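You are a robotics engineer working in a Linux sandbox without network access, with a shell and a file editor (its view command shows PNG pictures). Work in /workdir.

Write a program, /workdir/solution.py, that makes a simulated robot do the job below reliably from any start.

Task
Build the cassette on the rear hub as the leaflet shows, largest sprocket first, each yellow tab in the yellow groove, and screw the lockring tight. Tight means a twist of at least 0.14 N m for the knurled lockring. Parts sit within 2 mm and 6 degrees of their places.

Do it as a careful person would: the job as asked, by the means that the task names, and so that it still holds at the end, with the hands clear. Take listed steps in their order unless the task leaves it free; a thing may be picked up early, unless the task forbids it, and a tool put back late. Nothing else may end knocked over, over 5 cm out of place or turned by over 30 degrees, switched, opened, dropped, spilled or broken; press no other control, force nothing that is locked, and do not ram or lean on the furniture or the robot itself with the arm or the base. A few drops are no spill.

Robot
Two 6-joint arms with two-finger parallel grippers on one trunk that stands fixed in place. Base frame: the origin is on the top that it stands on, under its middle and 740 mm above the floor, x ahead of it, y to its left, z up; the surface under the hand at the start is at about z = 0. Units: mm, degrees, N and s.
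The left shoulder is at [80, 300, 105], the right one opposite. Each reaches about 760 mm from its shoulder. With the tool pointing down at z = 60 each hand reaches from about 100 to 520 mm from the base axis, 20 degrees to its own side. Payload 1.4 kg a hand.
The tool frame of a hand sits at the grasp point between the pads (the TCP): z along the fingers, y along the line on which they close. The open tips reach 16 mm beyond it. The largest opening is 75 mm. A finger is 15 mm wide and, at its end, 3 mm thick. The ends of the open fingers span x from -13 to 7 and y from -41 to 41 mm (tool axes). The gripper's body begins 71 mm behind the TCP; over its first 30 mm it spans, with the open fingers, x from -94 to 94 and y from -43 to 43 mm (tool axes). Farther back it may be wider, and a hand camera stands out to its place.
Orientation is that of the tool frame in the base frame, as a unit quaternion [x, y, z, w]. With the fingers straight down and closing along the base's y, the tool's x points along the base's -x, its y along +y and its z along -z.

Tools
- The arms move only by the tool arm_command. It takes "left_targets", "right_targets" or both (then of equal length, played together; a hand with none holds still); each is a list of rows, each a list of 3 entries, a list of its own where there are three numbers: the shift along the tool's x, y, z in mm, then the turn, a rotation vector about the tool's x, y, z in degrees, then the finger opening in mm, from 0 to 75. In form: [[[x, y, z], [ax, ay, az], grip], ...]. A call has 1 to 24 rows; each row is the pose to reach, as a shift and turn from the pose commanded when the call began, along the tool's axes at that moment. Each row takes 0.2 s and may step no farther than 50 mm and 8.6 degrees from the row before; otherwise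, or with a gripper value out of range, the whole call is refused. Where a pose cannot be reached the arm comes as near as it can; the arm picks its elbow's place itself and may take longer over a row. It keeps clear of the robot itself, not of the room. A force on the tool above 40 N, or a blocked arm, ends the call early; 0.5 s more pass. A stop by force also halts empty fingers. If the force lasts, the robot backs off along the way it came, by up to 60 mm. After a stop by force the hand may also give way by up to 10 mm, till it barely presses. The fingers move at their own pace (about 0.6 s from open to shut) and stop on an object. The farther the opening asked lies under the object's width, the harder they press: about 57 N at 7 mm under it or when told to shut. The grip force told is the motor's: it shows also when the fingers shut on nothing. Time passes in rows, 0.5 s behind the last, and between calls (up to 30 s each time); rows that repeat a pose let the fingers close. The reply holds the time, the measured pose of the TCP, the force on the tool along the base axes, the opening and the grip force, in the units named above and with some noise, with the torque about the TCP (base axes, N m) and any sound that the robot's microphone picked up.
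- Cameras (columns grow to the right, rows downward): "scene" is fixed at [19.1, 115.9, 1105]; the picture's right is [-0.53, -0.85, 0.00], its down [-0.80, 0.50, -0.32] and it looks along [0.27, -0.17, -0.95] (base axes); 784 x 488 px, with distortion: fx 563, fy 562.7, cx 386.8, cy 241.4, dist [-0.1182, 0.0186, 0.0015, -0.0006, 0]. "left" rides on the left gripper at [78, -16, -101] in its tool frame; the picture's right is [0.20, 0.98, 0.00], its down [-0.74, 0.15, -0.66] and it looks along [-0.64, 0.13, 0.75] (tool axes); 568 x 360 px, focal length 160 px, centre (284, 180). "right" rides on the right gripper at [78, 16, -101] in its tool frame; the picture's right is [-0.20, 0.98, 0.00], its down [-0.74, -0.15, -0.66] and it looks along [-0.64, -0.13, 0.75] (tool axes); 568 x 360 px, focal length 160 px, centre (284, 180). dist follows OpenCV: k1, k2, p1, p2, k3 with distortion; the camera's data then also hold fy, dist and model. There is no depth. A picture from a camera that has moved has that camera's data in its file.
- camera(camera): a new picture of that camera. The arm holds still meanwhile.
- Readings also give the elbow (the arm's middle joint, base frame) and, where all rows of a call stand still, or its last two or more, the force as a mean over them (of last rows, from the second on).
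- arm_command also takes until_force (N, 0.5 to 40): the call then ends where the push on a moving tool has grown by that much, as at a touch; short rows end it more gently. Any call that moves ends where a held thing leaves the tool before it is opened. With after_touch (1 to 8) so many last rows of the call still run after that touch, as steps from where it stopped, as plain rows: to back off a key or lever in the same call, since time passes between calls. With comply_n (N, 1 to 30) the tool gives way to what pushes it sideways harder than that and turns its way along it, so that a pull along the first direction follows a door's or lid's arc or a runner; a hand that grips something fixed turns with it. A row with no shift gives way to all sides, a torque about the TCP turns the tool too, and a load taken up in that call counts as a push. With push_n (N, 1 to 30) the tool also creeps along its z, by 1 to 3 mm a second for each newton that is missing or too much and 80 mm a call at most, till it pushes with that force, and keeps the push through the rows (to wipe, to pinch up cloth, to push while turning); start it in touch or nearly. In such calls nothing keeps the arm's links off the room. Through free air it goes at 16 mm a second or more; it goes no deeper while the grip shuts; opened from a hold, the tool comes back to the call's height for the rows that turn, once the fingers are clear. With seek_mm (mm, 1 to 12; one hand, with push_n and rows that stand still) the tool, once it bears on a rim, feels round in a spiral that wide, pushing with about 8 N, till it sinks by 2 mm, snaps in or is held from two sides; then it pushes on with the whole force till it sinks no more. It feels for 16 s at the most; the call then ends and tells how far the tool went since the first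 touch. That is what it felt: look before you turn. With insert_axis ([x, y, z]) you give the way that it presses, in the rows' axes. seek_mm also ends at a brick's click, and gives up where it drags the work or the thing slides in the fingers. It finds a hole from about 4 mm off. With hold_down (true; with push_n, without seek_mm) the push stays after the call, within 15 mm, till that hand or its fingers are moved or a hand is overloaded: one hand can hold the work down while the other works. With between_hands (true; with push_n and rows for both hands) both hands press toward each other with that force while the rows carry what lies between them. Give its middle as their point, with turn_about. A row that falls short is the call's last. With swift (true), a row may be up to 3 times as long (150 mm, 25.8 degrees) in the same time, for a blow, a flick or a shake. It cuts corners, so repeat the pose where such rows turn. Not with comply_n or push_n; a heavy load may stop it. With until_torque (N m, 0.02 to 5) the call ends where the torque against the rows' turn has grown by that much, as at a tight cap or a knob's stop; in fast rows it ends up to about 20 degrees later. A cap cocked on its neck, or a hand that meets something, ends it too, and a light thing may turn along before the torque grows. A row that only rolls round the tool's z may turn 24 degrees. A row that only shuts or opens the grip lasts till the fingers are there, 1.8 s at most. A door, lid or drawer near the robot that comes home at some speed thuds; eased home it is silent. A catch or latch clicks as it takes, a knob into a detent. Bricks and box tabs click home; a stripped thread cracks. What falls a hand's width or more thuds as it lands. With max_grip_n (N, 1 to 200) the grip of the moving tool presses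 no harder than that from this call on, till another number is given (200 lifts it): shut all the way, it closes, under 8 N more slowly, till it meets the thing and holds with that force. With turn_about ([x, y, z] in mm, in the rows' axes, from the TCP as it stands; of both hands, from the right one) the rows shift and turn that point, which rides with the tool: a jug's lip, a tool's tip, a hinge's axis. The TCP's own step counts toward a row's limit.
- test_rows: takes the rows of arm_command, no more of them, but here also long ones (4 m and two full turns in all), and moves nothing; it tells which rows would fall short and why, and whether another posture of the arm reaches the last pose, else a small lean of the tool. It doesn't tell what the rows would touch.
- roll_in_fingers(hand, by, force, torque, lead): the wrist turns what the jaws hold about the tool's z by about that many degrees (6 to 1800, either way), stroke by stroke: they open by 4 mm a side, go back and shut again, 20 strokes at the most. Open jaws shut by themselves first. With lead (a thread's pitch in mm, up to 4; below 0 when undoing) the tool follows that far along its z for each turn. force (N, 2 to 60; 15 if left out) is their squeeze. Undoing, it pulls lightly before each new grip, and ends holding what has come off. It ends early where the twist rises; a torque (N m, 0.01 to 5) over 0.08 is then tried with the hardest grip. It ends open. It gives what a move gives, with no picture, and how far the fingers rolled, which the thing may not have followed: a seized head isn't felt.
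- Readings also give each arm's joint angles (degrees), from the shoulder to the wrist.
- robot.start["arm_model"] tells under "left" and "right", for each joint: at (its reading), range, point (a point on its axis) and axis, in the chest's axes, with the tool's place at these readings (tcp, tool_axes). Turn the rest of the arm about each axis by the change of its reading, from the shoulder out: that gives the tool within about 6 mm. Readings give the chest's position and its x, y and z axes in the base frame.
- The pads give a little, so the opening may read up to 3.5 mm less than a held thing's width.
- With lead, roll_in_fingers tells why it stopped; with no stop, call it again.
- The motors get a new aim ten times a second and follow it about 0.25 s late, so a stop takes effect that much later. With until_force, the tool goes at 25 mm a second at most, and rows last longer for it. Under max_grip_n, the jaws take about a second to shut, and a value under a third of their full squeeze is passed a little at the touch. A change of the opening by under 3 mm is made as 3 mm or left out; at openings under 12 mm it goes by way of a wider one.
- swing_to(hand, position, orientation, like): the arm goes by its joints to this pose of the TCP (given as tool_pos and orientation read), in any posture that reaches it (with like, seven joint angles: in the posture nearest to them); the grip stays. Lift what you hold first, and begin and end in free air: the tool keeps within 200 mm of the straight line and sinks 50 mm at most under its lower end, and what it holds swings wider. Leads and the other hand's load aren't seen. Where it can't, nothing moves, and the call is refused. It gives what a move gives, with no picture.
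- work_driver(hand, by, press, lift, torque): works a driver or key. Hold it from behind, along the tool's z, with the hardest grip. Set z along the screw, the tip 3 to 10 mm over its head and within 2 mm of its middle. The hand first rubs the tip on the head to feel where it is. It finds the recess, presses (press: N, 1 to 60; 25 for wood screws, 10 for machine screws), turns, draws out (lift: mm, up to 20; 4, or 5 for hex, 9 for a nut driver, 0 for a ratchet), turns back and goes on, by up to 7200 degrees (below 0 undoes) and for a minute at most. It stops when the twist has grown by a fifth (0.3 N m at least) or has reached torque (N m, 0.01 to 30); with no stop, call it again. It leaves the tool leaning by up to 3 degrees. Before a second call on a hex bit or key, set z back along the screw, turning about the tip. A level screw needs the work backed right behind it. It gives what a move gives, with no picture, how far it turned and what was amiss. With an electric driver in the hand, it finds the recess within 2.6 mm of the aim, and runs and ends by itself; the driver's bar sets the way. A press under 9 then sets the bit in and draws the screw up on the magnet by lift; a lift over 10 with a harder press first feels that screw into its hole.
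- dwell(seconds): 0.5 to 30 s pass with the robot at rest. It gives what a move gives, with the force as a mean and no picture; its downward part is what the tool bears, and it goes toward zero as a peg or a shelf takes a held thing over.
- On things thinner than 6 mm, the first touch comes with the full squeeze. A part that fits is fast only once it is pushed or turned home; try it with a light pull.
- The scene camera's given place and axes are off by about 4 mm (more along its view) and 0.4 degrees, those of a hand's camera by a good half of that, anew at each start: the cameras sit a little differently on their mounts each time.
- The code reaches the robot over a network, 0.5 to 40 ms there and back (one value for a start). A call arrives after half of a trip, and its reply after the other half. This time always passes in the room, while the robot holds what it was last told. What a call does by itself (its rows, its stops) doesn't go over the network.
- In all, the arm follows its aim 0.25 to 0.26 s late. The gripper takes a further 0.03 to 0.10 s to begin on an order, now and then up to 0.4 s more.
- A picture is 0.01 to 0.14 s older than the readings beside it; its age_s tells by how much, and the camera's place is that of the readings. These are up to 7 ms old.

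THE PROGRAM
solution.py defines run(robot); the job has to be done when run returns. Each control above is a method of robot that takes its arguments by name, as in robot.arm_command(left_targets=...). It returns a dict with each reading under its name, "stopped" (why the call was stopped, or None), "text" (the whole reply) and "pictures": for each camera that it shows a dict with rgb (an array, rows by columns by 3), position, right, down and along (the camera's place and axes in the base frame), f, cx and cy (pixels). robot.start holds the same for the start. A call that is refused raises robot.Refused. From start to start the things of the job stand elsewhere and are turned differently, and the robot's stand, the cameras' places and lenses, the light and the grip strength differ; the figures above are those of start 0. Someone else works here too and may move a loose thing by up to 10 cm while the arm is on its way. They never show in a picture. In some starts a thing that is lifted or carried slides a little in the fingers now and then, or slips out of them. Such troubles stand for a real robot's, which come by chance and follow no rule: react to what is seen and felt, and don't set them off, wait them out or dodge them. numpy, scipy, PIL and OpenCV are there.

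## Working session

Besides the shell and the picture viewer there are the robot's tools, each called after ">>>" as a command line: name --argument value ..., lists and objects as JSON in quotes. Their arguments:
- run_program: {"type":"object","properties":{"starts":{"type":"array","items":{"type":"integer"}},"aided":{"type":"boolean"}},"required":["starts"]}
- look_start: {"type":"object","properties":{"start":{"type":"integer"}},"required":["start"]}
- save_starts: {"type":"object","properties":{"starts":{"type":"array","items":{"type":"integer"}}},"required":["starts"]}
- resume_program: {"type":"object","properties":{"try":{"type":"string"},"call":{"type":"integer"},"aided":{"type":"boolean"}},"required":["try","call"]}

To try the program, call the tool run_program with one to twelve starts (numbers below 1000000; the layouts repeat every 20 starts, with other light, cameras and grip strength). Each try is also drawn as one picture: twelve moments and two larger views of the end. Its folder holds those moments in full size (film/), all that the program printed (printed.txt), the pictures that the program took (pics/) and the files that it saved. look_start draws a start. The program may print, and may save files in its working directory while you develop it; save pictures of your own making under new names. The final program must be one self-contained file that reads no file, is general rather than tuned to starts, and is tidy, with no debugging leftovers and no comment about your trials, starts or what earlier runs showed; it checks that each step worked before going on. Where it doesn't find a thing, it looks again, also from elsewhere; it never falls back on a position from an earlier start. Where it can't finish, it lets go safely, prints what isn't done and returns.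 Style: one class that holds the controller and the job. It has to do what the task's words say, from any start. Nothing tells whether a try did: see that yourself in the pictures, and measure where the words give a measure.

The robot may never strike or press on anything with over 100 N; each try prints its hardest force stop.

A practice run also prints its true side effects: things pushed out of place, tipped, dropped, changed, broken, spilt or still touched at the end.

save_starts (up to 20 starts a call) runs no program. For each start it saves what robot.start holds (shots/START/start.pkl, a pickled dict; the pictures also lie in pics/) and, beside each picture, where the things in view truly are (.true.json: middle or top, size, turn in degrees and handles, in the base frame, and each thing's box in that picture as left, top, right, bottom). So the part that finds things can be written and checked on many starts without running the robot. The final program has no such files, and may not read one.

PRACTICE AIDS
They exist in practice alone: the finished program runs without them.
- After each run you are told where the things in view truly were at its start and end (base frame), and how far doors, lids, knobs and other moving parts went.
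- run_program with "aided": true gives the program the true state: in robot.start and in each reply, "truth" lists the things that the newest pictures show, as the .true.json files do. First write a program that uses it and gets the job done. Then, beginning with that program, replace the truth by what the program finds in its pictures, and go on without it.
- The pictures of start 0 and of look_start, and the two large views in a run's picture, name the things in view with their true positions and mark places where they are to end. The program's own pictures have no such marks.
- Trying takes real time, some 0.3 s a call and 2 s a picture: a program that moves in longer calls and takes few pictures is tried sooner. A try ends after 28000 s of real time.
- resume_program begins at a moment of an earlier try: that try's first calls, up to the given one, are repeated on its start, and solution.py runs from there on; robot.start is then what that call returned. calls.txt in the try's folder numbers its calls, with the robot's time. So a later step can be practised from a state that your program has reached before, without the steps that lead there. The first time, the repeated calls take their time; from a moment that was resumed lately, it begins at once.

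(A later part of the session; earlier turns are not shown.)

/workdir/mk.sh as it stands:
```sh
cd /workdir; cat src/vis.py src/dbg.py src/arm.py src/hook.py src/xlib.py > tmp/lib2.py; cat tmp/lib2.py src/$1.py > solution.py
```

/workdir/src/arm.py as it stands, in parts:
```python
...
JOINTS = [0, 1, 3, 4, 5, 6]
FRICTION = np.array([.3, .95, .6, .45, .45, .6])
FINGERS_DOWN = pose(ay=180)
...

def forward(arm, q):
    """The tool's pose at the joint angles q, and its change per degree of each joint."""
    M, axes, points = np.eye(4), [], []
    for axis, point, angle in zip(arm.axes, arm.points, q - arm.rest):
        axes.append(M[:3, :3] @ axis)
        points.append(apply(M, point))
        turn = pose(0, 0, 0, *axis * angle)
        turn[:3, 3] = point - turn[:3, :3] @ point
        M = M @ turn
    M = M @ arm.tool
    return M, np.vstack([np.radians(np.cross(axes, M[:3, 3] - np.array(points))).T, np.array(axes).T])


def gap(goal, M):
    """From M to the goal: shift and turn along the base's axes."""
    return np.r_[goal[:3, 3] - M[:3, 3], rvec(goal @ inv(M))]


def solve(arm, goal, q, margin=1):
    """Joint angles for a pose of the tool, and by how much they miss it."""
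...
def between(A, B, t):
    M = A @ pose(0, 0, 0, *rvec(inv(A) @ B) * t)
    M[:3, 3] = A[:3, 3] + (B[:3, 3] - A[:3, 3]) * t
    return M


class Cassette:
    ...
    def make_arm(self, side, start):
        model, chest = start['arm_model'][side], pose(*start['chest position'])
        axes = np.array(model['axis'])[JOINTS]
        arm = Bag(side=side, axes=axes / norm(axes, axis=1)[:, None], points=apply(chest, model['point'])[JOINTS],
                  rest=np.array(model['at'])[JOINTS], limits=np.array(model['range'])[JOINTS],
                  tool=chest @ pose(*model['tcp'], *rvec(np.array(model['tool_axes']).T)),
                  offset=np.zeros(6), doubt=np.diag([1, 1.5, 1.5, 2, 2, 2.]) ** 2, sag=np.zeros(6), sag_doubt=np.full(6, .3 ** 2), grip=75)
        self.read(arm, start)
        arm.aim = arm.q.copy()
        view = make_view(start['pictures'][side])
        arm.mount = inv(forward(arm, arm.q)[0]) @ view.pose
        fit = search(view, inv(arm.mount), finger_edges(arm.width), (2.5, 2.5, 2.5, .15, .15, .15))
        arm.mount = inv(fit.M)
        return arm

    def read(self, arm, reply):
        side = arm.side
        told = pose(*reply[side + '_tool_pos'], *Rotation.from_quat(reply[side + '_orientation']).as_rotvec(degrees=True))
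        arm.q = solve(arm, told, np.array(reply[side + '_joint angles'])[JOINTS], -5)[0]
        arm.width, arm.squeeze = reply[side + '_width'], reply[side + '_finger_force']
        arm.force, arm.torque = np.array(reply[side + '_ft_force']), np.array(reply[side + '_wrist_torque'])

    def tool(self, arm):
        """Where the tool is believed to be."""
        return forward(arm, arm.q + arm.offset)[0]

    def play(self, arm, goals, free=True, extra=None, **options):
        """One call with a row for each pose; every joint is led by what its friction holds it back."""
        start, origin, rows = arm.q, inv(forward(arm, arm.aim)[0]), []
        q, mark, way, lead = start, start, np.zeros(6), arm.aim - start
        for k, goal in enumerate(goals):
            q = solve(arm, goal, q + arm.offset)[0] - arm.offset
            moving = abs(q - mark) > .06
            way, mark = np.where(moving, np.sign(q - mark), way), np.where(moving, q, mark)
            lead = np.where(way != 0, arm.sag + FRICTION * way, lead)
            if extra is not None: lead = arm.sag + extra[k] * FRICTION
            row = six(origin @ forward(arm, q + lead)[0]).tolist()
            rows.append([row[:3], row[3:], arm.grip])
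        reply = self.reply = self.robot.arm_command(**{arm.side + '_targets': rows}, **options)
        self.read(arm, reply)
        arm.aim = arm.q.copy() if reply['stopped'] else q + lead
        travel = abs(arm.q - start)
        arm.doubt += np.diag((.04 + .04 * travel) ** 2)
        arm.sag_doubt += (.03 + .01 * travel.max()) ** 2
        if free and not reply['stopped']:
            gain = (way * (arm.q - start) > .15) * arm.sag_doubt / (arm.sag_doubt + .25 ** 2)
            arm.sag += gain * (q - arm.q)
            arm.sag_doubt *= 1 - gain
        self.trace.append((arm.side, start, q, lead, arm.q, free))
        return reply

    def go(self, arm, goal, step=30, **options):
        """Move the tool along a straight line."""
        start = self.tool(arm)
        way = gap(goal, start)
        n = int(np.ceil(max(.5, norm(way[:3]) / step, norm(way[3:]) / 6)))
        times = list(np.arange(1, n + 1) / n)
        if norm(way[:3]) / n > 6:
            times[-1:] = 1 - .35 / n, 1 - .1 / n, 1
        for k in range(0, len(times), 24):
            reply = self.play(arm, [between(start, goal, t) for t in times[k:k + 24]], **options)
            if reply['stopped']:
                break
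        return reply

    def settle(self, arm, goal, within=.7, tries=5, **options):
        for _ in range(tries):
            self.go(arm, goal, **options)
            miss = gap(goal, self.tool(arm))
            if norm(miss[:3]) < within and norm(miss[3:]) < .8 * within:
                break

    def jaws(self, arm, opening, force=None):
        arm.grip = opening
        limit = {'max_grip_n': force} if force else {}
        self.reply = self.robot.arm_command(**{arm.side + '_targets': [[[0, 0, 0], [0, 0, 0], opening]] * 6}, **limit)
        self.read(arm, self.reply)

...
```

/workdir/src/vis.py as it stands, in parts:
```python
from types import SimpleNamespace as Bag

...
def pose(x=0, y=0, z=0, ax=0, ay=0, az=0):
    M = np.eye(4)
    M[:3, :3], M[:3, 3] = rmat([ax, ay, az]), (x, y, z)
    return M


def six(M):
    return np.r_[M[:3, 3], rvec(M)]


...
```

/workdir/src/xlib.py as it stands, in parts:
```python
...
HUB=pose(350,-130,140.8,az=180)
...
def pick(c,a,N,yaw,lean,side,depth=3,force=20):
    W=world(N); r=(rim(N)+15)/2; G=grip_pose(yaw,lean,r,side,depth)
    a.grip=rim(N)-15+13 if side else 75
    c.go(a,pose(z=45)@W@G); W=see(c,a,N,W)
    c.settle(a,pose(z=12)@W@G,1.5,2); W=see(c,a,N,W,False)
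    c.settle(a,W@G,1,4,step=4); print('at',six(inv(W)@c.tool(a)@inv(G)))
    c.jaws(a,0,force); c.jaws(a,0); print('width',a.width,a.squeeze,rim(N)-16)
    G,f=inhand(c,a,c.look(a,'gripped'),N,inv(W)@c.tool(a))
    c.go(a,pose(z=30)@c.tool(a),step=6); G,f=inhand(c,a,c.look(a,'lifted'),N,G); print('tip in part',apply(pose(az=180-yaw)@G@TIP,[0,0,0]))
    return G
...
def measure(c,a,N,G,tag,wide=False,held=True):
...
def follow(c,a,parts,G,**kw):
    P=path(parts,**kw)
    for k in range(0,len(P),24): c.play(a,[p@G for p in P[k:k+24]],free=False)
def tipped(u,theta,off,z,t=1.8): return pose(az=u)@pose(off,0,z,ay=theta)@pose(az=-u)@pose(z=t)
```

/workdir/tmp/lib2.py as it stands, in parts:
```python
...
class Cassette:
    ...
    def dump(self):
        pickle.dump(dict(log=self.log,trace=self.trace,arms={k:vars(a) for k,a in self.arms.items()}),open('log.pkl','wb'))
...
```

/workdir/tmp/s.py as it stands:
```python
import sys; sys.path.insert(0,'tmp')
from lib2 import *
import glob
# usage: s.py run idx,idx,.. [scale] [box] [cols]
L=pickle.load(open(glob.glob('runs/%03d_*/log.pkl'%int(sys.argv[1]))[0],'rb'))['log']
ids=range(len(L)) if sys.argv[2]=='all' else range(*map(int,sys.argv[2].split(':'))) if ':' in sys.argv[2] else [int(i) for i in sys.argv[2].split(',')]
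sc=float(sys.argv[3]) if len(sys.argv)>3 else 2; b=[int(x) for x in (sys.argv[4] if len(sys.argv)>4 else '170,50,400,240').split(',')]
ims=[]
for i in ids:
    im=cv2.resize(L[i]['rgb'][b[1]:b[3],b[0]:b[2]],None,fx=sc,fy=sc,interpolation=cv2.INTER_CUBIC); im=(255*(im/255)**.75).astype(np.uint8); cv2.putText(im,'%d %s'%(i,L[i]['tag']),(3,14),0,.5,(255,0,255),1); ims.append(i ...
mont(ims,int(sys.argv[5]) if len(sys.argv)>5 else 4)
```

>>> run_program --starts '[0]' --aided true

```text
start 0: the program ran to its end; ended at 227 s after 150 calls; force stops 0; side effects: none; picture: runs/016_start0/film.png
truly, at the start (base frame, mm): twenty eight tooth sprocket middle [425.0, 185.0, 17.0], turned -82.0 degrees; cassette spacer middle [226.0, 94.0, 17.0], turned -90.0 degrees; twenty six tooth sprocket middle [428.0, -448.0, 17.0], turned -104.0 degrees; cassette spacer middle [226.0, 19.0, 17.0], turned -90.0 degrees; twenty four tooth sprocket middle [435.0, 40.0, 17.0], turned -85.0 degrees; cassette spacer middle [226.0, -56.0, 17.0], turned -90.0 degrees; twenty two tooth sprocket middle [438.0, -310.0, 17.0], turned -73.0 degrees; cassette spacer middle [226.0, -131.0, 17.0], turned -90.0 degrees; twenty tooth sprocket middle [285.0, 200.0, 17.0], turned -99.0 degrees; cassette spacer middle [226.0, -206.0, 17.0], turned -90.0 degrees; eighteen tooth sprocket middle [295.0, -465.0, 17.0], turned -78.0 degrees; cassette spacer middle [226.0, -281.0, 17.0], turned -90.0 degrees; sixteen tooth sprocket middle [310.0, 85.0, 17.0], turned -96.0 degrees; cassette spacer middle [226.0, -356.0, 17.0], turned -90.0 degrees; fourteen tooth sprocket middle [320.0, -358.0, 17.0], turned -106.0 degrees; twelve tooth sprocket middle [320.0, -8.0, 18.0],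 turned -80.0 degrees
truly, at the end (base frame, mm): twenty eight tooth sprocket middle [425.0, 185.0, 17.0], turned -82.0 degrees; cassette spacer middle [226.0, 94.0, 17.0], turned -90.0 degrees; twenty six tooth sprocket middle [428.0, -448.0, 17.0], turned -104.0 degrees; cassette spacer middle [226.0, 19.0, 17.0], turned -90.0 degrees; twenty four tooth sprocket middle [435.0, 40.0, 17.0], turned -85.0 degrees; cassette spacer middle [226.0, -56.0, 17.0], turned -90.0 degrees; twenty two tooth sprocket middle [438.0, -310.0, 17.0], turned -73.0 degrees; cassette spacer middle [226.0, -131.0, 17.0], turned -90.0 degrees; twenty tooth sprocket middle [285.0, 200.0, 17.0], turned -99.0 degrees; cassette spacer middle [226.0, -206.0, 17.0], turned -90.0 degrees; eighteen tooth sprocket middle [295.0, -465.0, 17.0], turned -78.0 degrees; cassette spacer middle [226.0, -281.0, 17.0], turned -90.0 degrees; sixteen tooth sprocket middle [310.0, 85.0, 17.0], turned -96.0 degrees; cassette spacer middle [226.0, -356.0, 17.0], turned -90.0 degrees; fourteen tooth sprocket middle [320.0, -358.0, 17.0], turned -106.0 degrees; twelve tooth sprocket middle [320.0, -8.0, 18.0], turned -80.0 degrees
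tiny lag [ 0.14  0.14 -0.11  0.09  0.16  0.15] sd [0.05 0.   0.01 0.01 0.01 0.03] pos sd [0.05 0.24 0.05]
tiny lag [ 0.13  0.13 -0.11  0.09  0.15  0.14] sd [0.05 0.01 0.02 0.01 0.01 0.03] pos sd [0.07 0.24 0.05]
tiny8 lag [ 0.11  0.11 -0.08  0.08  0.14  0.09] sd [0.02 0.01 0.01 0.   0.01 0.02] pos sd [0.05 0.09 0.  ]
tiny8 lag [ 0.1   0.11 -0.07  0.08  0.14  0.12] sd [0.03 0.01 0.02 0.01 0.01 0.04] pos sd [0.04 0.12 0.05]
all1 lag [ 0.39  0.62  0.75 -0.67  0.33  0.41] sd [0.17 0.18 0.17 0.23 0.15 0.18] pos sd [0.72 0.68 1.19]
all1 lag [-0.31 -0.67 -0.47  0.13 -0.35 -0.37] sd [0.21 0.26 0.26 0.26 0.16 0.22] pos sd [0.76 0.83 1.13]
all6 lag [ 0.32  0.44  0.74 -0.7   0.41  0.54] sd [0.19 0.16 0.19 0.13 0.24 0.16] pos sd [0.64 0.44 0.8 ]
all6 lag [-0.28 -0.82 -0.16  0.02 -0.4  -0.38] sd [0.11 0.1  0.16 0.13 0.11 0.14] pos sd [0.41 0.35 0.7 ]
hold lag [ 0.25  0.44  0.87 -0.82  0.35  0.37] sd [0.11 0.16 0.16 0.11 0.13 0.11] pos sd [0.64 0.48 0.69]
hold lag [-0.35 -0.78  0.15 -0.16 -0.45 -0.45] sd [0.16 0.18 0.21 0.2  0.17 0.18] pos sd [0.43 0.55 0.54]
force lag [ 0.28  0.54  0.98 -1.    0.29  0.36] sd [0.16 0.15 0.18 0.16 0.2  0.17] pos sd [0.34 0.6  0.8 ]
force lag [-0.32 -0.78  0.21 -0.29 -0.48 -0.45] sd [0.11 0.1  0.15 0.16 0.12 0.12] pos sd [0.47 0.55 0.64]
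loop lag [ 0.31  0.49  1.18 -1.18  0.35  0.48] sd [0.16 0.22 0.22 0.15 0.18 0.15] pos sd [0.87 0.56 0.71]
loop lag [ 0.33  0.43  1.19 -1.09  0.4   0.38] sd [0.22 0.24 0.16 0.07 0.22 0.17] pos sd [0.58 0.72 0.55]
```

```bash
cd /workdir
python - <<'EOF'
import re
s=open('src/arm.py').read()
s=s.replace("FRICTION = np.array([.3, .95, .6, .45, .45, .6])","FRICTION = (.3, .75, .55, .42, .38, .42)\nSCATTER = .16")
s=s.replace("sag=np.zeros(6), sag_doubt=np.full(6, .3 ** 2), grip=75)","grip=75,\n                  lag=np.c_[np.zeros(6), FRICTION], lag_doubt=np.tile(np.diag([.3, .15]) ** 2, (6, 1, 1)))")
a=s.index("    def play(self"); b=s.index("    def go(self")
s=s[:a]+'''    def play(self, arm, path, free=True, **options):
        """One call with a row for each set of joint angles. A moving joint is led by what its friction holds it back;
        a still one is aimed at the middle of its friction, where it stays put."""
        start, origin, rows = arm.q, inv(forward(arm, arm.aim)[0]), []
        mark, way = start, np.zeros(6)
        for q in path:
            moving = abs(q - mark) > .02
            way, mark = np.where(moving, np.sign(q - mark), way), np.where(moving, q, mark)
            aim = q + arm.lag[:, 0] + arm.lag[:, 1] * way
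            row = six(origin @ forward(arm, aim)[0]).tolist()
            rows.append([row[:3], row[3:], arm.grip])
        reply = self.reply = self.robot.arm_command(**{arm.side + '_targets': rows}, **options)
        self.read(arm, reply)
        arm.aim = arm.q.copy() if reply['stopped'] else aim
        travel = abs(arm.q - start)
        arm.doubt += np.diag((.01 + .04 * travel) ** 2)
        arm.lag_doubt += np.diag([.025 + .008 * travel.max(), .01 + .004 * travel.max()]) ** 2
        for j in np.flatnonzero(way * (free and not reply['stopped'])):
            h = np.array([1, way[j]])
            gain = arm.lag_doubt[j] @ h / (h @ arm.lag_doubt[j] @ h + SCATTER ** 2)
            arm.lag[j] += gain * (q[j] - arm.q[j])
            arm.lag_doubt[j] -= np.outer(gain, h @ arm.lag_doubt[j])
        self.trace.append((arm.side, start, q, aim - q, arm.q, free))
        return reply

    def trace_path(self, arm, goals):
        path = [arm.q]
        for goal in goals:
            path.append(solve(arm, goal, path[-1] + arm.offset)[0] - arm.offset)
        return path[1:]

    def best_step(self, arm, goal, part, within):
        """The step that brings a part (pose in the tool) nearest to the goal, by those joints that are worth their scatter."""
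        M, J = forward(arm, arm.q + arm.offset, part)
        miss, J = gap(goal, M) / within, J / np.array(within)[:, None]
        best, step = miss @ miss, np.zeros(6)
        for use in product((0, 1), repeat=6):
            K = J * use
            x = np.linalg.solve(K.T @ K + .05 * np.eye(6), K.T @ miss)
            cost = norm(miss - K @ x) ** 2 + norm(.6 * SCATTER * K) ** 2
            if cost < best:
                best, step = cost, x
        return step, norm(miss)

    def settle(self, arm, goal, part=np.eye(4), within=(.7, .7, .7, 1, 1, 1), tries=12):
        for k in range(tries + 1):
            step, miss = self.best_step(arm, goal, part, within)
            if miss < 1 or k == tries or not step.any():
                self.tries = k
                return miss
            self.play(arm, [arm.q + step])

'''+s[b:]
s=s.replace("reply = self.play(arm, [between(start, goal, t) for t in times[k:k + 24]], **options)","reply = self.play(arm, self.trace_path(arm, [between(start, goal, t) for t in times[k:k + 24]]), **options)")
a=s.index("    def settle(self, arm, goal, within=.7"); b=s.index("    def jaws(")
s=s[:a]+s[b:]
s=s.replace("def forward(arm, q):","def forward(arm, q, part=np.eye(4)):").replace("M = M @ arm.tool\n","M = M @ arm.tool @ part\n")
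open('src/arm.py','w').write(s)
s=open('src/vis.py').read()
s=s.replace("from types import","from itertools import product\nfrom types import")
open('src/vis.py','w').write(s)
s=open('src/xlib.py').read()
s=s.replace("c.settle(a,pose(z=12)@W@G,1.5,2); W=see","c.go(a,pose(z=12)@W@G); W=see")
s=s.replace("c.settle(a,W@G,1,4,step=4); print('at',","c.go(a,W@G,step=4); c.settle(a,W,inv(G),(1,1,.5,1,1,1)); print(c.tries,'at',")
s=s.replace("c.play(a,[p@G for p in P[k:k+24]],free=False)","c.play(a,c.trace_path(a,[p@G for p in P[k:k+24]]),free=False)")
open('src/xlib.py','w').write(s)
EOF
cat > src/x7.py <<'EOF'
def run(robot):
    c=Cassette(robot)
    try: test(c)
    finally: c.dump()
def test(c):
    a=c.arms['right']; N=14
    G=pick(c,a,N,10,15,0,4,200)
    c.go(a,pose(350,-290,175,az=180)@G)
    c.go(a,pose(z=35)@HUB@G); G,rel,s=measure(c,a,N,G,'above',True)
    c.go(a,pose(z=18)@HUB@G); G,rel,s=measure(c,a,N,G,'above',True)
    c.go(a,pose(z=6)@HUB@G,step=4)
    for dx,dy in ((0,0),(0,0),(.6,0),(-.6,0),(0,.6),(0,-.6),(1.2,0),(-1.2,0),(0,1.2),(0,-1.2)):
        P=HUB@pose(dx,dy); n=[]
        for k in range(3):
            G,rel,s=measure(c,a,N,G,'')
            if k and np.hypot(rel[0]-dx,rel[1]-dy)<.3: break
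            m=c.settle(a,pose(z=4)@P,inv(G),(.25,.25,1.2,1.2,1.2,1.5)); n.append(c.tries)
        F0=a.force
        dq=np.zeros(6); dq[1]=-7/forward(a,a.q,inv(G))[1][2,1]
        c.play(a,[a.q+dq*t for t in np.arange(1,8)/7],free=False)
        G2,rel2,s=measure(c,a,N,G,'%g %g'%(dx,dy))
        print((dx,dy),n,'from',rel.round(1),'to',rel2.round(1),'slip',six(G@inv(G2))[3:].round(0),'F',(a.force-F0).round(0),round(s,2)); G=G2
        dq[1]=(4.5-rel2[2])/forward(a,a.q,inv(G))[1][2,1]
        c.play(a,[a.q+dq*t for t in np.arange(1,6)/5],free=False)
        if s<.4: return
EOF
sh mk.sh x7
```

```text
(no output)
```

>>> run_program --starts '[0]' --aided true

```text
start 0: the program ran to its end; ended at 176 s after 231 calls; force stops 0; side effects: cog is still touched; picture: runs/017_start0/film.png
truly, at the start (base frame, mm): twenty eight tooth sprocket middle [425.0, 185.0, 17.0], turned -82.0 degrees; cassette spacer middle [226.0, 94.0, 17.0], turned -90.0 degrees; twenty six tooth sprocket middle [428.0, -448.0, 17.0], turned -104.0 degrees; cassette spacer middle [226.0, 19.0, 17.0], turned -90.0 degrees; twenty four tooth sprocket middle [435.0, 40.0, 17.0], turned -85.0 degrees; cassette spacer middle [226.0, -56.0, 17.0], turned -90.0 degrees; twenty two tooth sprocket middle [438.0, -310.0, 17.0], turned -73.0 degrees; cassette spacer middle [226.0, -131.0, 17.0], turned -90.0 degrees; twenty tooth sprocket middle [285.0, 200.0, 17.0], turned -99.0 degrees; cassette spacer middle [226.0, -206.0, 17.0], turned -90.0 degrees; eighteen tooth sprocket middle [295.0, -465.0, 17.0], turned -78.0 degrees; cassette spacer middle [226.0, -281.0, 17.0], turned -90.0 degrees; sixteen tooth sprocket middle [310.0, 85.0, 17.0], turned -96.0 degrees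; cassette spacer middle [226.0, -356.0, 17.0], turned -90.0 degrees; fourteen tooth sprocket middle [320.0, -358.0, 17.0], turned -106.0 degrees; twelve tooth sprocket middle [320.0, -8.0, 18.0], turned -80.0 degrees
truly, at the end (base frame, mm): twenty eight tooth sprocket middle [425.0, 185.0, 17.0], turned -82.0 degrees; cassette spacer middle [226.0, 94.0, 17.0], turned -90.0 degrees; twenty six tooth sprocket middle [428.0, -448.0, 17.0], turned -104.0 degrees; cassette spacer middle [226.0, 19.0, 17.0], turned -90.0 degrees; twenty four tooth sprocket middle [435.0, 40.0, 17.0], turned -85.0 degrees; cassette spacer middle [226.0, -56.0, 17.0], turned -90.0 degrees; twenty two tooth sprocket middle [438.0, -310.0, 17.0], turned -73.0 degrees; cassette spacer middle [226.0, -131.0, 17.0], turned -90.0 degrees; twenty tooth sprocket middle [285.0, 200.0, 17.0], turned -99.0 degrees; cassette spacer middle [226.0, -206.0, 17.0], turned -90.0 degrees; eighteen tooth sprocket middle [295.0, -465.0, 17.0], turned -78.0 degrees; cassette spacer middle [226.0, -281.0, 17.0], turned -90.0 degrees; sixteen tooth sprocket middle [310.0, 85.0, 17.0], turned -96.0 degrees; cassette spacer middle [226.0, -356.0, 17.0], turned -90.0 degrees; fourteen tooth sprocket middle [349.0, -127.0, 146.0], turned -88.0 degrees; twelve tooth sprocket middle [320.0, -8.0, 18.0], turned -80.0 degrees
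see 14 0.84 0.24 [ 0.13 -0.1  -0.28  0.01 -0.57  0.04]
see 14 0.85 0.21 [-0.01 -0.02 -0.02 -0.11 -0.05 -0.09]
1 at [ 0.19  0.04  0.48  0.1  -0.11  0.07]
width 60.0 57.1 14.836640967211832
inhand 0.85 0.22 [ 0.51  0.72  0.63 -0.5  -0.44  0.2 ]
inhand 0.8 0.25 [ 0.31 -0.04  0.29  0.6  -0.29 -0.06]
tip in part [-4.81  0.04 -6.29]
(0, 0) [6] from [-0.1  0.1  4.   0.3 -0.  -0.2] to [-0.6  0.1  1.6  0.6 -0.5 -0. ] slip [ 0. -0.  0.] F [-2.  0.  2.] 0.74
(0, 0) [12, 4, 3] from [ 0.1  0.4  3.2  0.2  0.5 -0.6] to [-0.3 -0.5  1.4  0.  -0.6 -1.9] slip [ 0. -1.  0.] F [-2. -2.  3.] 0.77
(0.6, 0) [12, 3, 12] from [ 0.6 -0.3  3.6 -0.5  0.   0.2] to [-0.6  0.2  1.5 -0.2  0.   0.4] slip [ 0. -0.  0.] F [-1. -2.  2.] 0.75
(-0.6, 0) [1] from [-0.7  0.1  4.1 -0.3  0.5  0. ] to [-1.3 -0.6  1.6 -0.  -0.8 -0.1] slip [ 0. -1. -0.] F [-2. -2.  1.] 0.76
(0, 0.6) [12, 1] from [ 0.   0.5  3.2 -0.5  0.1 -0.3] to [-0.3  0.1  1.4 -0.5 -0.5 -0.1] slip [-0. -0.  0.] F [-2. -1.  2.] 0.76
(0, -0.6) [12, 12, 12] from [-0.1 -1.3  3.7 -1.8  0.7  1. ] to [-0.4 -1.4  1.8 -1.6  0.4  1.7] slip [-0. -0.  0.] F [-2. -2.  3.] 0.82
(1.2, 0) [5] from [ 1.2  0.1  3.5 -1.3  0.6  1.5] to [-0.6 -0.5  1.5 -1.5 -0.4  1.4] slip [-0. -1.  0.] F [ 0. -1.  2.] 0.81
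(-1.2, 0) [12] from [-1.3 -0.2  4.3 -1.9  0.9  1.4] to [-2.1 -0.7  1.3 -1.5 -0.6  1.4] slip [ 0. -1.  0.] F [-2. -0.  4.] 0.79
(0, 1.2) [12] from [ 0.1  1.3  3.9 -1.7  0.1 -0.1] to [-0.9  1.   0.5 -1.4 -0.6 -0. ] slip [ 0. -0.  0.] F [-2. -1.  0.] 0.75
(0, -1.2) [12, 12, 4] from [-0.2 -1.9  4.1 -2.8  0.3  1.9] to [ 0.2 -2.4  1.9 -2.8 -0.7  1.6] slip [ 0. -0.  0.] F [-0. -0.  4.] 0.76
```

```bash
cd /workdir && python - <<'EOF'
import sys; sys.path.insert(0,'tmp')
from lib2 import *
import glob
D=pickle.load(open(glob.glob('runs/017_*/log.pkl')[0],'rb')); print([(i,e['tag']) for i,e in enumerate(D['log']) if e['tag']])
for side,start,q,lead,end,free in D['trace'][20:50]:
    print('want',q-start,'moved',end-start,'aim-end',q+lead-end,int(free))
EOF
python tmp/s.py 17 8,12,19,32 7 225,95,345,195 2
```

```text
[(0, 'see14'), (1, 'see14'), (2, 'gripped'), (3, 'lifted'), (4, 'above'), (5, 'above'), (8, '0 0'), (12, '0 0'), (16, '0.6 0'), (19, '-0.6 0'), (23, '0 0.6'), (27, '0 -0.6'), (30, '1.2 0'), (33, '-1.2 0'), (36, '0 1.2'), (40, '0 -1.2')]
want [ 0.    0.    0.19  0.    0.   -0.48] moved [-0.14 -0.01  0.04  0.07 -0.08 -0.7 ] aim-end [ 0.12 -0.33  0.62 -0.25  0.13 -0.38] 1
want [0.   0.   0.12 0.   0.   0.97] moved [ 0.14  0.04  0.2  -0.07  0.09  0.84] aim-end [-0.16 -0.39  0.44 -0.11 -0.04  0.5 ] 1
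want [ 0.    0.    0.    0.    0.   -0.47] moved [-0.03 -0.03 -0.03  0.07  0.03 -0.5 ] aim-end [ 0.   -0.31  0.08 -0.25  0.02 -0.5 ] 1
want [0.   0.11 0.   0.   0.   0.37] moved [ 0.08  0.03 -0.04  0.   -0.03  0.44] aim-end [-0.1   0.32  0.09 -0.18  0.08  0.33] 1
want [0.   0.   0.   0.   0.29 0.28] moved [ 0.03 -0.01 -0.02  0.01  0.49  0.42] aim-end [-0.06 -0.32  0.08 -0.19  0.1   0.25] 1
want [0.   0.   0.   0.   0.   0.32] moved [-0.04 -0.04  0.05 -0.06 -0.1   0.08] aim-end [ 0.02 -0.28  0.   -0.12  0.08  0.6 ] 1
want [0.   0.   0.   0.   0.   0.17] moved [-0.05  0.01  0.01 -0.03 -0.01 -0.05] aim-end [ 0.03 -0.33  0.04 -0.15 -0.    0.62] 1
want [ 0.    0.    0.    0.   -0.27 -0.52] moved [-0.03 -0.07  0.07 -0.16 -0.29 -0.59] aim-end [ 0.01 -0.25 -0.02 -0.02 -0.22 -0.44] 1
want [0.   0.   0.11 0.   0.   0.23] moved [ 0.1   0.06 -0.03  0.07  0.18  0.43] aim-end [-0.12 -0.38  0.65 -0.25 -0.19  0.25] 1
want [ 0.    0.    0.    0.   -0.29 -0.74] moved [ 0.06  0.04 -0.1  -0.05 -0.22 -0.85] aim-end [-0.08 -0.36  0.19 -0.13 -0.3  -0.39] 1
want [0.   0.   0.17 0.   0.   0.  ] moved [-0.02 -0.01  0.58 -0.22 -0.06  0.01] aim-end [ 0.   -0.32  0.14  0.04  0.03 -0.04] 1
want [ 0.   -0.24 -0.19  0.    0.    0.  ] moved [ 0.04 -0.27 -0.06 -0.02  0.06  0.01] aim-end [-0.07 -0.9  -0.57 -0.16 -0.09 -0.04] 1
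want [0.   0.   0.   0.   0.36 1.34] moved [-0.07 -0.    0.05 -0.07  0.24  1.29] aim-end [ 0.04 -0.31 -0.1  -0.11  0.32  0.47] 1
want [0.   0.   0.   0.   0.   0.46] moved [-0.01 -0.   -0.02  0.04  0.05  0.33] aim-end [-0.01 -0.31 -0.03 -0.22 -0.05  0.57] 1
want [0.   0.   0.   0.   0.   0.45] moved [-0.07 -0.04  0.07 -0.06 -0.03  0.51] aim-end [ 0.05 -0.28 -0.11 -0.12  0.04  0.41] 1
want [0.   0.   0.   0.   0.   0.31] moved [-0.01  0.14 -0.18  0.19  0.03  0.58] aim-end [-0.01 -0.45  0.13 -0.37 -0.02  0.19] 1
want [0.   1.25 0.   0.   0.   0.  ] moved [ 0.02  0.34  0.04 -0.03 -0.07 -0.06] aim-end [-0.04  1.19 -0.09 -0.14  0.07  0.01] 0
want [ 0.   -0.55  0.    0.    0.    0.  ] moved [-0.04 -0.42 -0.13  0.07  0.13  0.02] aim-end [ 0.01 -1.05  0.08 -0.25 -0.12 -0.06] 0
want [ 0.    0.    0.    0.   -0.71 -2.7 ] moved [-0.1  -0.19  0.23 -0.27 -0.79 -2.67] aim-end [ 0.08 -0.13 -0.28  0.09 -0.16 -0.51] 1
want [ 0.   -0.19  0.    0.    0.    0.32] moved [ 0.08 -0.31 -0.16 -0.01  0.1   0.5 ] aim-end [-0.1  -0.79  0.11 -0.17 -0.07  0.22] 1
want [ 0.    0.19  0.26  0.    0.   -0.24] moved [-0.11 -0.17  0.38 -0.14 -0.12 -0.32] aim-end [ 0.09  0.67  0.3  -0.04  0.15 -0.44] 1
want [0.   0.2  0.   0.   0.   0.37] moved [0.17 0.09 0.16 0.04 0.09 0.41] aim-end [-0.2   0.6  -0.25 -0.22 -0.06  0.32] 1
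want [ 0.    0.23 -0.22  0.    0.   -0.93] moved [ 0.07  0.28 -0.06 -0.01  0.09 -1.08] aim-end [-0.1   0.48 -0.69 -0.17 -0.07 -0.34] 1
want [ 0.   -0.12  0.    0.    0.5   2.05] moved [ 0.04  0.07 -0.2   0.21  0.48  2.06] aim-end [-0.06 -0.99  0.06 -0.39  0.29  0.35] 1
want [ 0.    0.    0.    0.    0.   -0.29] moved [-0.08 -0.12  0.22 -0.25 -0.02 -0.44] aim-end [ 0.06 -0.07 -0.36  0.08  0.06 -0.3 ] 1
want [ 0.   -0.15  0.    0.    0.    0.57] moved [-0.04 -0.19 -0.17  0.12  0.06  0.4 ] aim-end [ 0.02 -0.83  0.03 -0.3  -0.03  0.54] 1
want [ 0.    0.17  0.    0.   -0.33 -0.62] moved [-0.04  0.31  0.12 -0.07 -0.33 -0.66] aim-end [ 0.01  0.37 -0.26 -0.11 -0.21 -0.36] 1
want [ 0.   -0.18  0.    0.    0.    0.4 ] moved [-0.05 -0.24  0.05 -0.05  0.06  0.39] aim-end [ 0.02 -0.81 -0.19 -0.13 -0.03  0.42] 1
want [0.   0.   0.   0.   0.   0.55] moved [-0.07  0.11 -0.01 -0.27 -0.1   0.41] aim-end [ 0.05 -0.31 -0.12  0.09  0.14  0.56] 1
want [ 0.   -0.35  0.29  0.    0.    0.25] moved [-0.03  0.02  0.05  0.09  0.06  0.09] aim-end [ 0.   -1.23  0.58 -0.27 -0.03  0.61] 1
```

View /workdir/tmp/a.png

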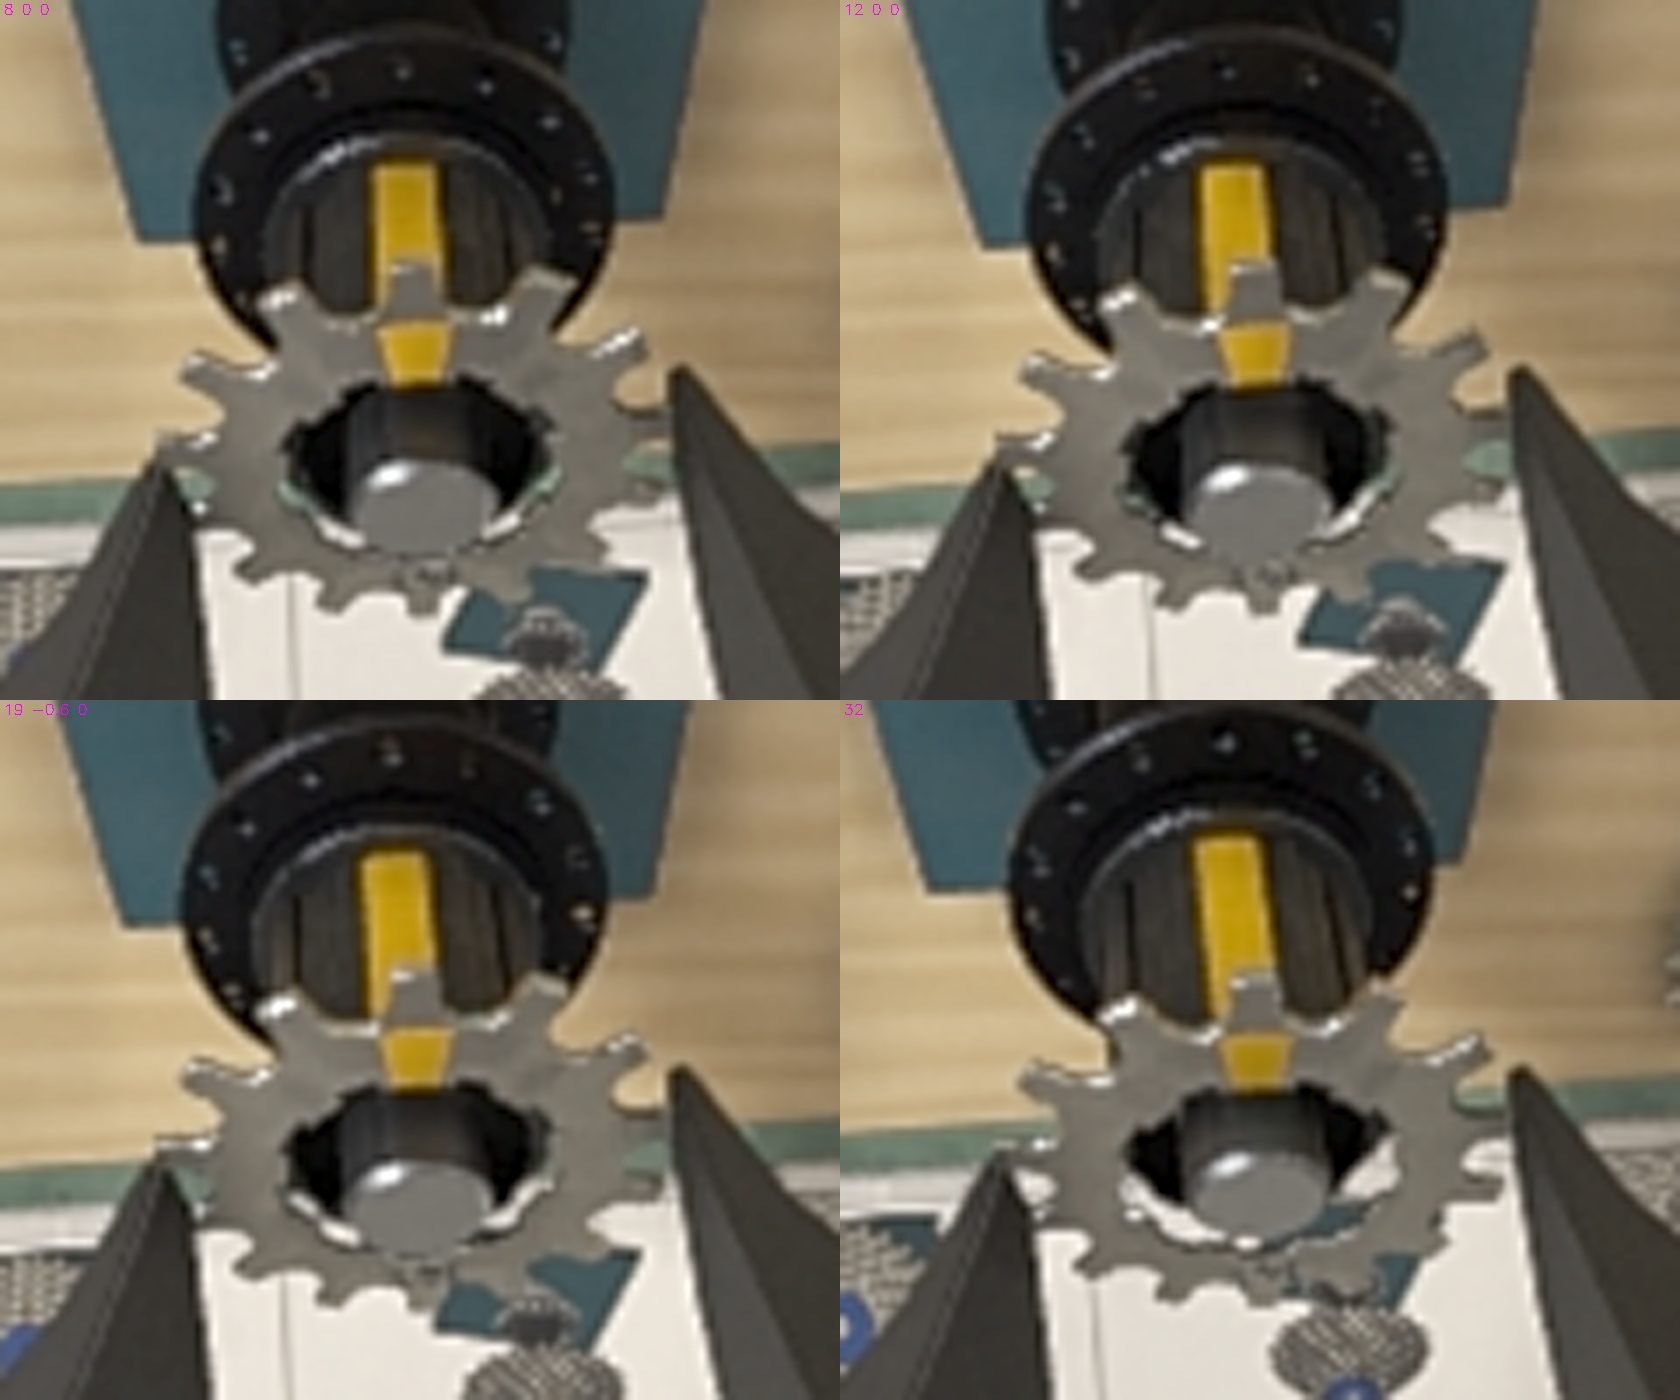

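```bash
cd /workdir && python - <<'EOF'
s=open('src/arm.py').read()
s=s.replace("best, step = miss @ miss, np.zeros(6)","best, step = .8 * miss @ miss, np.zeros(6)")
s=s.replace("norm(.6 * SCATTER * K)","norm(.45 * SCATTER * K)")
open('src/arm.py','w').write(s)
EOF
cat > src/x8.py <<'EOF'
def run(robot):
    c=Cassette(robot)
    try: test(c)
    finally: c.dump()
def test(c):
    a=c.arms['right']; N=14
    G=pick(c,a,N,10,15,0,4,200)
    c.go(a,pose(350,-290,175,az=180)@G)
    c.go(a,pose(z=35)@HUB@G); G,rel,s=measure(c,a,N,G,'above',True)
    c.go(a,pose(z=6)@HUB@G,step=4)
    for dx,dy in ((0,0),(1,0),(-1.5,1.5)):
        P=HUB@pose(dx,dy)
        G,rel,s=measure(c,a,N,G,''); c.settle(a,pose(z=4)@P,inv(G),(.35,.35,1.2,1.2,1.2,1.5)); F0=a.force
        print('from',six(inv(HUB)@c.tool(a)@inv(G)),c.tries)
        r=c.robot.arm_command(right_targets=[[[0,0,0],[0,0,0],0]]*4,push_n=8,seek_mm=3,insert_axis=(c.tool(a)[:3,:3].T@[0,0,-1]).tolist()); c.read(a,r); a.aim=a.q.copy(); print(r['text'][:330],r['clock'])
        G2,rel,s=measure(c,a,N,G,'seek',True)
        print('to',rel.round(1),'slip',six(G@inv(G2))[3:].round(0),'F',(a.force-F0).round(0),round(s,2)); G=G2
        if s<.4: return
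        while rel[2]<4:
            c.go(a,pose(rel[0]*0,0,2 if rel[2]>-5 else -4-rel[2])@c.tool(a),step=2,free=False); G,rel,s=measure(c,a,N,G,'up'); print('up',rel.round(1),a.force)
EOF
sh mk.sh x8
```

```text
(no output)
```

>>> run_program --starts '[0]' --aided true

```text
start 0: the program crashed; ended at 531 s after 1126 calls; force stops 0; side effects: cog is still touched; picture: runs/018_start0/film.png
truly, at the start (base frame, mm): twenty eight tooth sprocket middle [425.0, 185.0, 17.0], turned -82.0 degrees; cassette spacer middle [226.0, 94.0, 17.0], turned -90.0 degrees; twenty six tooth sprocket middle [428.0, -448.0, 17.0], turned -104.0 degrees; cassette spacer middle [226.0, 19.0, 17.0], turned -90.0 degrees; twenty four tooth sprocket middle [435.0, 40.0, 17.0], turned -85.0 degrees; cassette spacer middle [226.0, -56.0, 17.0], turned -90.0 degrees; twenty two tooth sprocket middle [438.0, -310.0, 17.0], turned -73.0 degrees; cassette spacer middle [226.0, -131.0, 17.0], turned -90.0 degrees; twenty tooth sprocket middle [285.0, 200.0, 17.0], turned -99.0 degrees; cassette spacer middle [226.0, -206.0, 17.0], turned -90.0 degrees; eighteen tooth sprocket middle [295.0, -465.0, 17.0], turned -78.0 degrees; cassette spacer middle [226.0, -281.0, 17.0], turned -90.0 degrees; sixteen tooth sprocket middle [310.0, 85.0, 17.0], turned -96.0 degrees; cassette spacer middle [226.0, -356.0, 17.0], turned -90.0 degrees; fourteen tooth sprocket middle [320.0, -358.0, 17.0], turned -106.0 degrees; twelve tooth sprocket middle [320.0, -8.0, 18.0], turned -80.0 degrees
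truly, at the end (base frame, mm): twenty eight tooth sprocket middle [424.0, 185.0, 17.0], turned -82.0 degrees; cassette spacer middle [225.0, 94.0, 17.0], turned -90.0 degrees; twenty six tooth sprocket middle [427.0, -448.0, 17.0], turned -104.0 degrees; cassette spacer middle [225.0, 19.0, 17.0], turned -90.0 degrees; twenty four tooth sprocket middle [434.0, 40.0, 17.0], turned -85.0 degrees; cassette spacer middle [225.0, -56.0, 17.0], turned -90.0 degrees; twenty two tooth sprocket middle [437.0, -310.0, 17.0], turned -73.0 degrees; cassette spacer middle [225.0, -131.0, 17.0], turned -90.0 degrees; twenty tooth sprocket middle [284.0, 200.0, 17.0], turned -99.0 degrees; cassette spacer middle [225.0, -206.0, 17.0], turned -90.0 degrees; eighteen tooth sprocket middle [294.0, -465.0, 17.0], turned -78.0 degrees; cassette spacer middle [225.0, -281.0, 17.0], turned -90.0 degrees; sixteen tooth sprocket middle [309.0, 85.0, 17.0], turned -96.0 degrees; cassette spacer middle [225.0, -356.0, 17.0], turned -90.0 degrees; fourteen tooth sprocket middle [352.0, -129.0, 138.0], turned -85.0 degrees; twelve tooth sprocket middle [319.0, -8.0, 18.0], turned -80.0 degrees
p [ -3.4  -0.5   0.7  10.4 -26.5   0.7] [0.  0.3 7.4]
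up [ -3.2  -0.5   0.7  10.9 -26.8   0.9] [0.8 0.3 8. ]
up [ -3.2  -0.6   0.8  10.6 -26.4   0.5] [ 0.4 -0.2  8.5]
up [ -3.1  -0.5   0.8  10.7 -26.8   0.7] [0.5 0.7 7.9]
up [ -3.   -0.5   0.9  10.7 -26.8   0.6] [-0.7  0.1  8.7]
up [ -2.9  -0.5   1.   10.7 -26.8   0.6] [-0.5  0.5  8.3]
up [ -2.8  -0.5   1.   10.7 -26.9   0.6] [0.2 0.7 8.6]
up [ -2.6  -0.4   1.2  10.7 -26.9   0.5] [-0.1 -1.1  8.9]
up [ -2.4  -0.4   1.4  10.8 -27.    0.5] [-0.6 -0.3  8.3]
up [ -2.3  -0.3   1.6  10.9 -26.9   0.2] [-0.4 -0.6  9.4]
up [ -2.2  -0.2   1.8  10.8 -26.6   0. ] [0.3 1.  8.1]
up [ -2.   -0.2   2.   10.9 -26.6  -0.2] [0.4 0.2 8.3]
up [ -1.8  -0.1   2.2  11.  -26.6  -0.2] [ 0.  -0.7  7.9]
up [ -1.6  -0.1   2.4  11.2 -26.7  -0.3] [0.7 0.  7.8]
up [ -1.4  -0.1   2.6  11.2 -26.6  -0.4] [-0.8  0.1  8.3]
up [ -1.2  -0.    2.7  11.3 -26.7  -0.6] [-0.1 -0.4  7.9]
up [ -1.1   0.    2.9  11.3 -26.7  -0.7] [-0.2  0.1  7. ]
up [ -1.    0.1   3.   11.4 -26.8  -0.8] [0.3 0.2 9.1]
up [ -0.7   0.1   3.2  11.5 -27.   -0.7] [ 0.5 -0.7  8.4]
up [ -0.5   0.2   3.4  11.6 -27.1  -1. ] [1.  0.1 8.9]
up [ -0.2   0.3   3.6  11.7 -27.1  -1.2] [0.7 0.7 8. ]
up [ -0.1   0.3   3.7  11.5 -27.2  -1.3] [0.  0.5 8.3]
up [  0.1   0.3   3.9  11.6 -27.3  -1.3] [0.5 0.3 8.1]
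up [  0.3   0.4   4.1  11.5 -27.3  -1.4] [ 0.2 -0.4  7.3]
Traceback (most recent call last):
  File "solution.py", line 479, in run
    try: test(c)
         ~~~~^^^
  File "solution.py", line 489, in test
    G,rel,s=measure(c,a,N,G,''); c.settle(a,pose(z=4)@P,inv(G),(.35,.35,1.2,1.2,1.2,1.5)); F0=a.force
                                 ~~~~~~~~^^^^^^^^^^^^^^^^^^^^^^^^^^^^^^^^^^^^^^^^^^^^^^^^
  File "solution.py", line 371, in settle
    self.play(arm, [arm.q + step])
    ~~~~~~~~~^^^^^^^^^^^^^^^^^^^^^
  File "solution.py", line 332, in play
    reply = self.reply = self.robot.arm_command(**{arm.side + '_targets': rows}, **options)
                         ~~~~~~~~~~~~~~~~~~~~~~^^^^^^^^^^^^^^^^^^^^^^^^^^^^^^^^^^^^^^^^^^^^
Refused: row 1 steps farther than a row can; nothing moved
```

```bash
cd /workdir && head -22 runs/018_start0/printed.txt | cut -c1-420; python tmp/s.py 18 5,6,7,10,30,300 5 215,85,355,205 3
```

```text
see 14 0.84 0.21 [ 0.08 -0.08 -0.21 -0.1  -0.43 -0.03]
see 14 0.84 0.22 [-0.1   0.01  0.07 -0.03 -0.1  -0.02]
0 at [ 0.07  0.07 -0.39  0.14  0.16 -0.16]
width 60.0 57.1 14.836640967211832
inhand 0.85 0.22 [ 0.13  0.14  0.43 -0.59 -0.11  0.29]
inhand 0.79 0.25 [ 0.79 -0.08  0.64  0.54 -0.25  0.03]
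tip in part [-4.8  -0.07 -7.32]
from [-0.16 -0.17  4.6  -0.63 -0.15  0.9 ] 5
clock: 38.2
left_tool_pos: [396.6, 294.7, 112.8]
left_orientation: [-0.001, 1.0, -0.004, -0.009]
left_ft_force: [-0.7, -0.4, -0.2]
left_mean force: [0.05, -0.07, 0.02]
left_wrist_torque: [-0.03, 0.0, -0.01]
left_width: 74.9
left_finger_force: 0.1
left_joint angles: [0.6, 25.3, 0.0, 76.5, 79.2, 89.5, 0.7]
left_elbow: [192.9, 299. 38.2
to [-3.1 -1.1  2.  -0.6 -1.7  1.7] slip [ 2. -8. -0.] F [-1. -0. 10.] 0.74
up [-3.1 -1.2  2.1 -0.4 -2.   1.8] [-2.  -0.5  7.5]
up [-3.2 -1.3  1.9 -0.1 -2.3  1.8] [-0.8 -0.7  6.9]
up [-3.4 -1.2  2.  -0.2 -2.4  1.8] [-1.6 -0.1  6.1]
```

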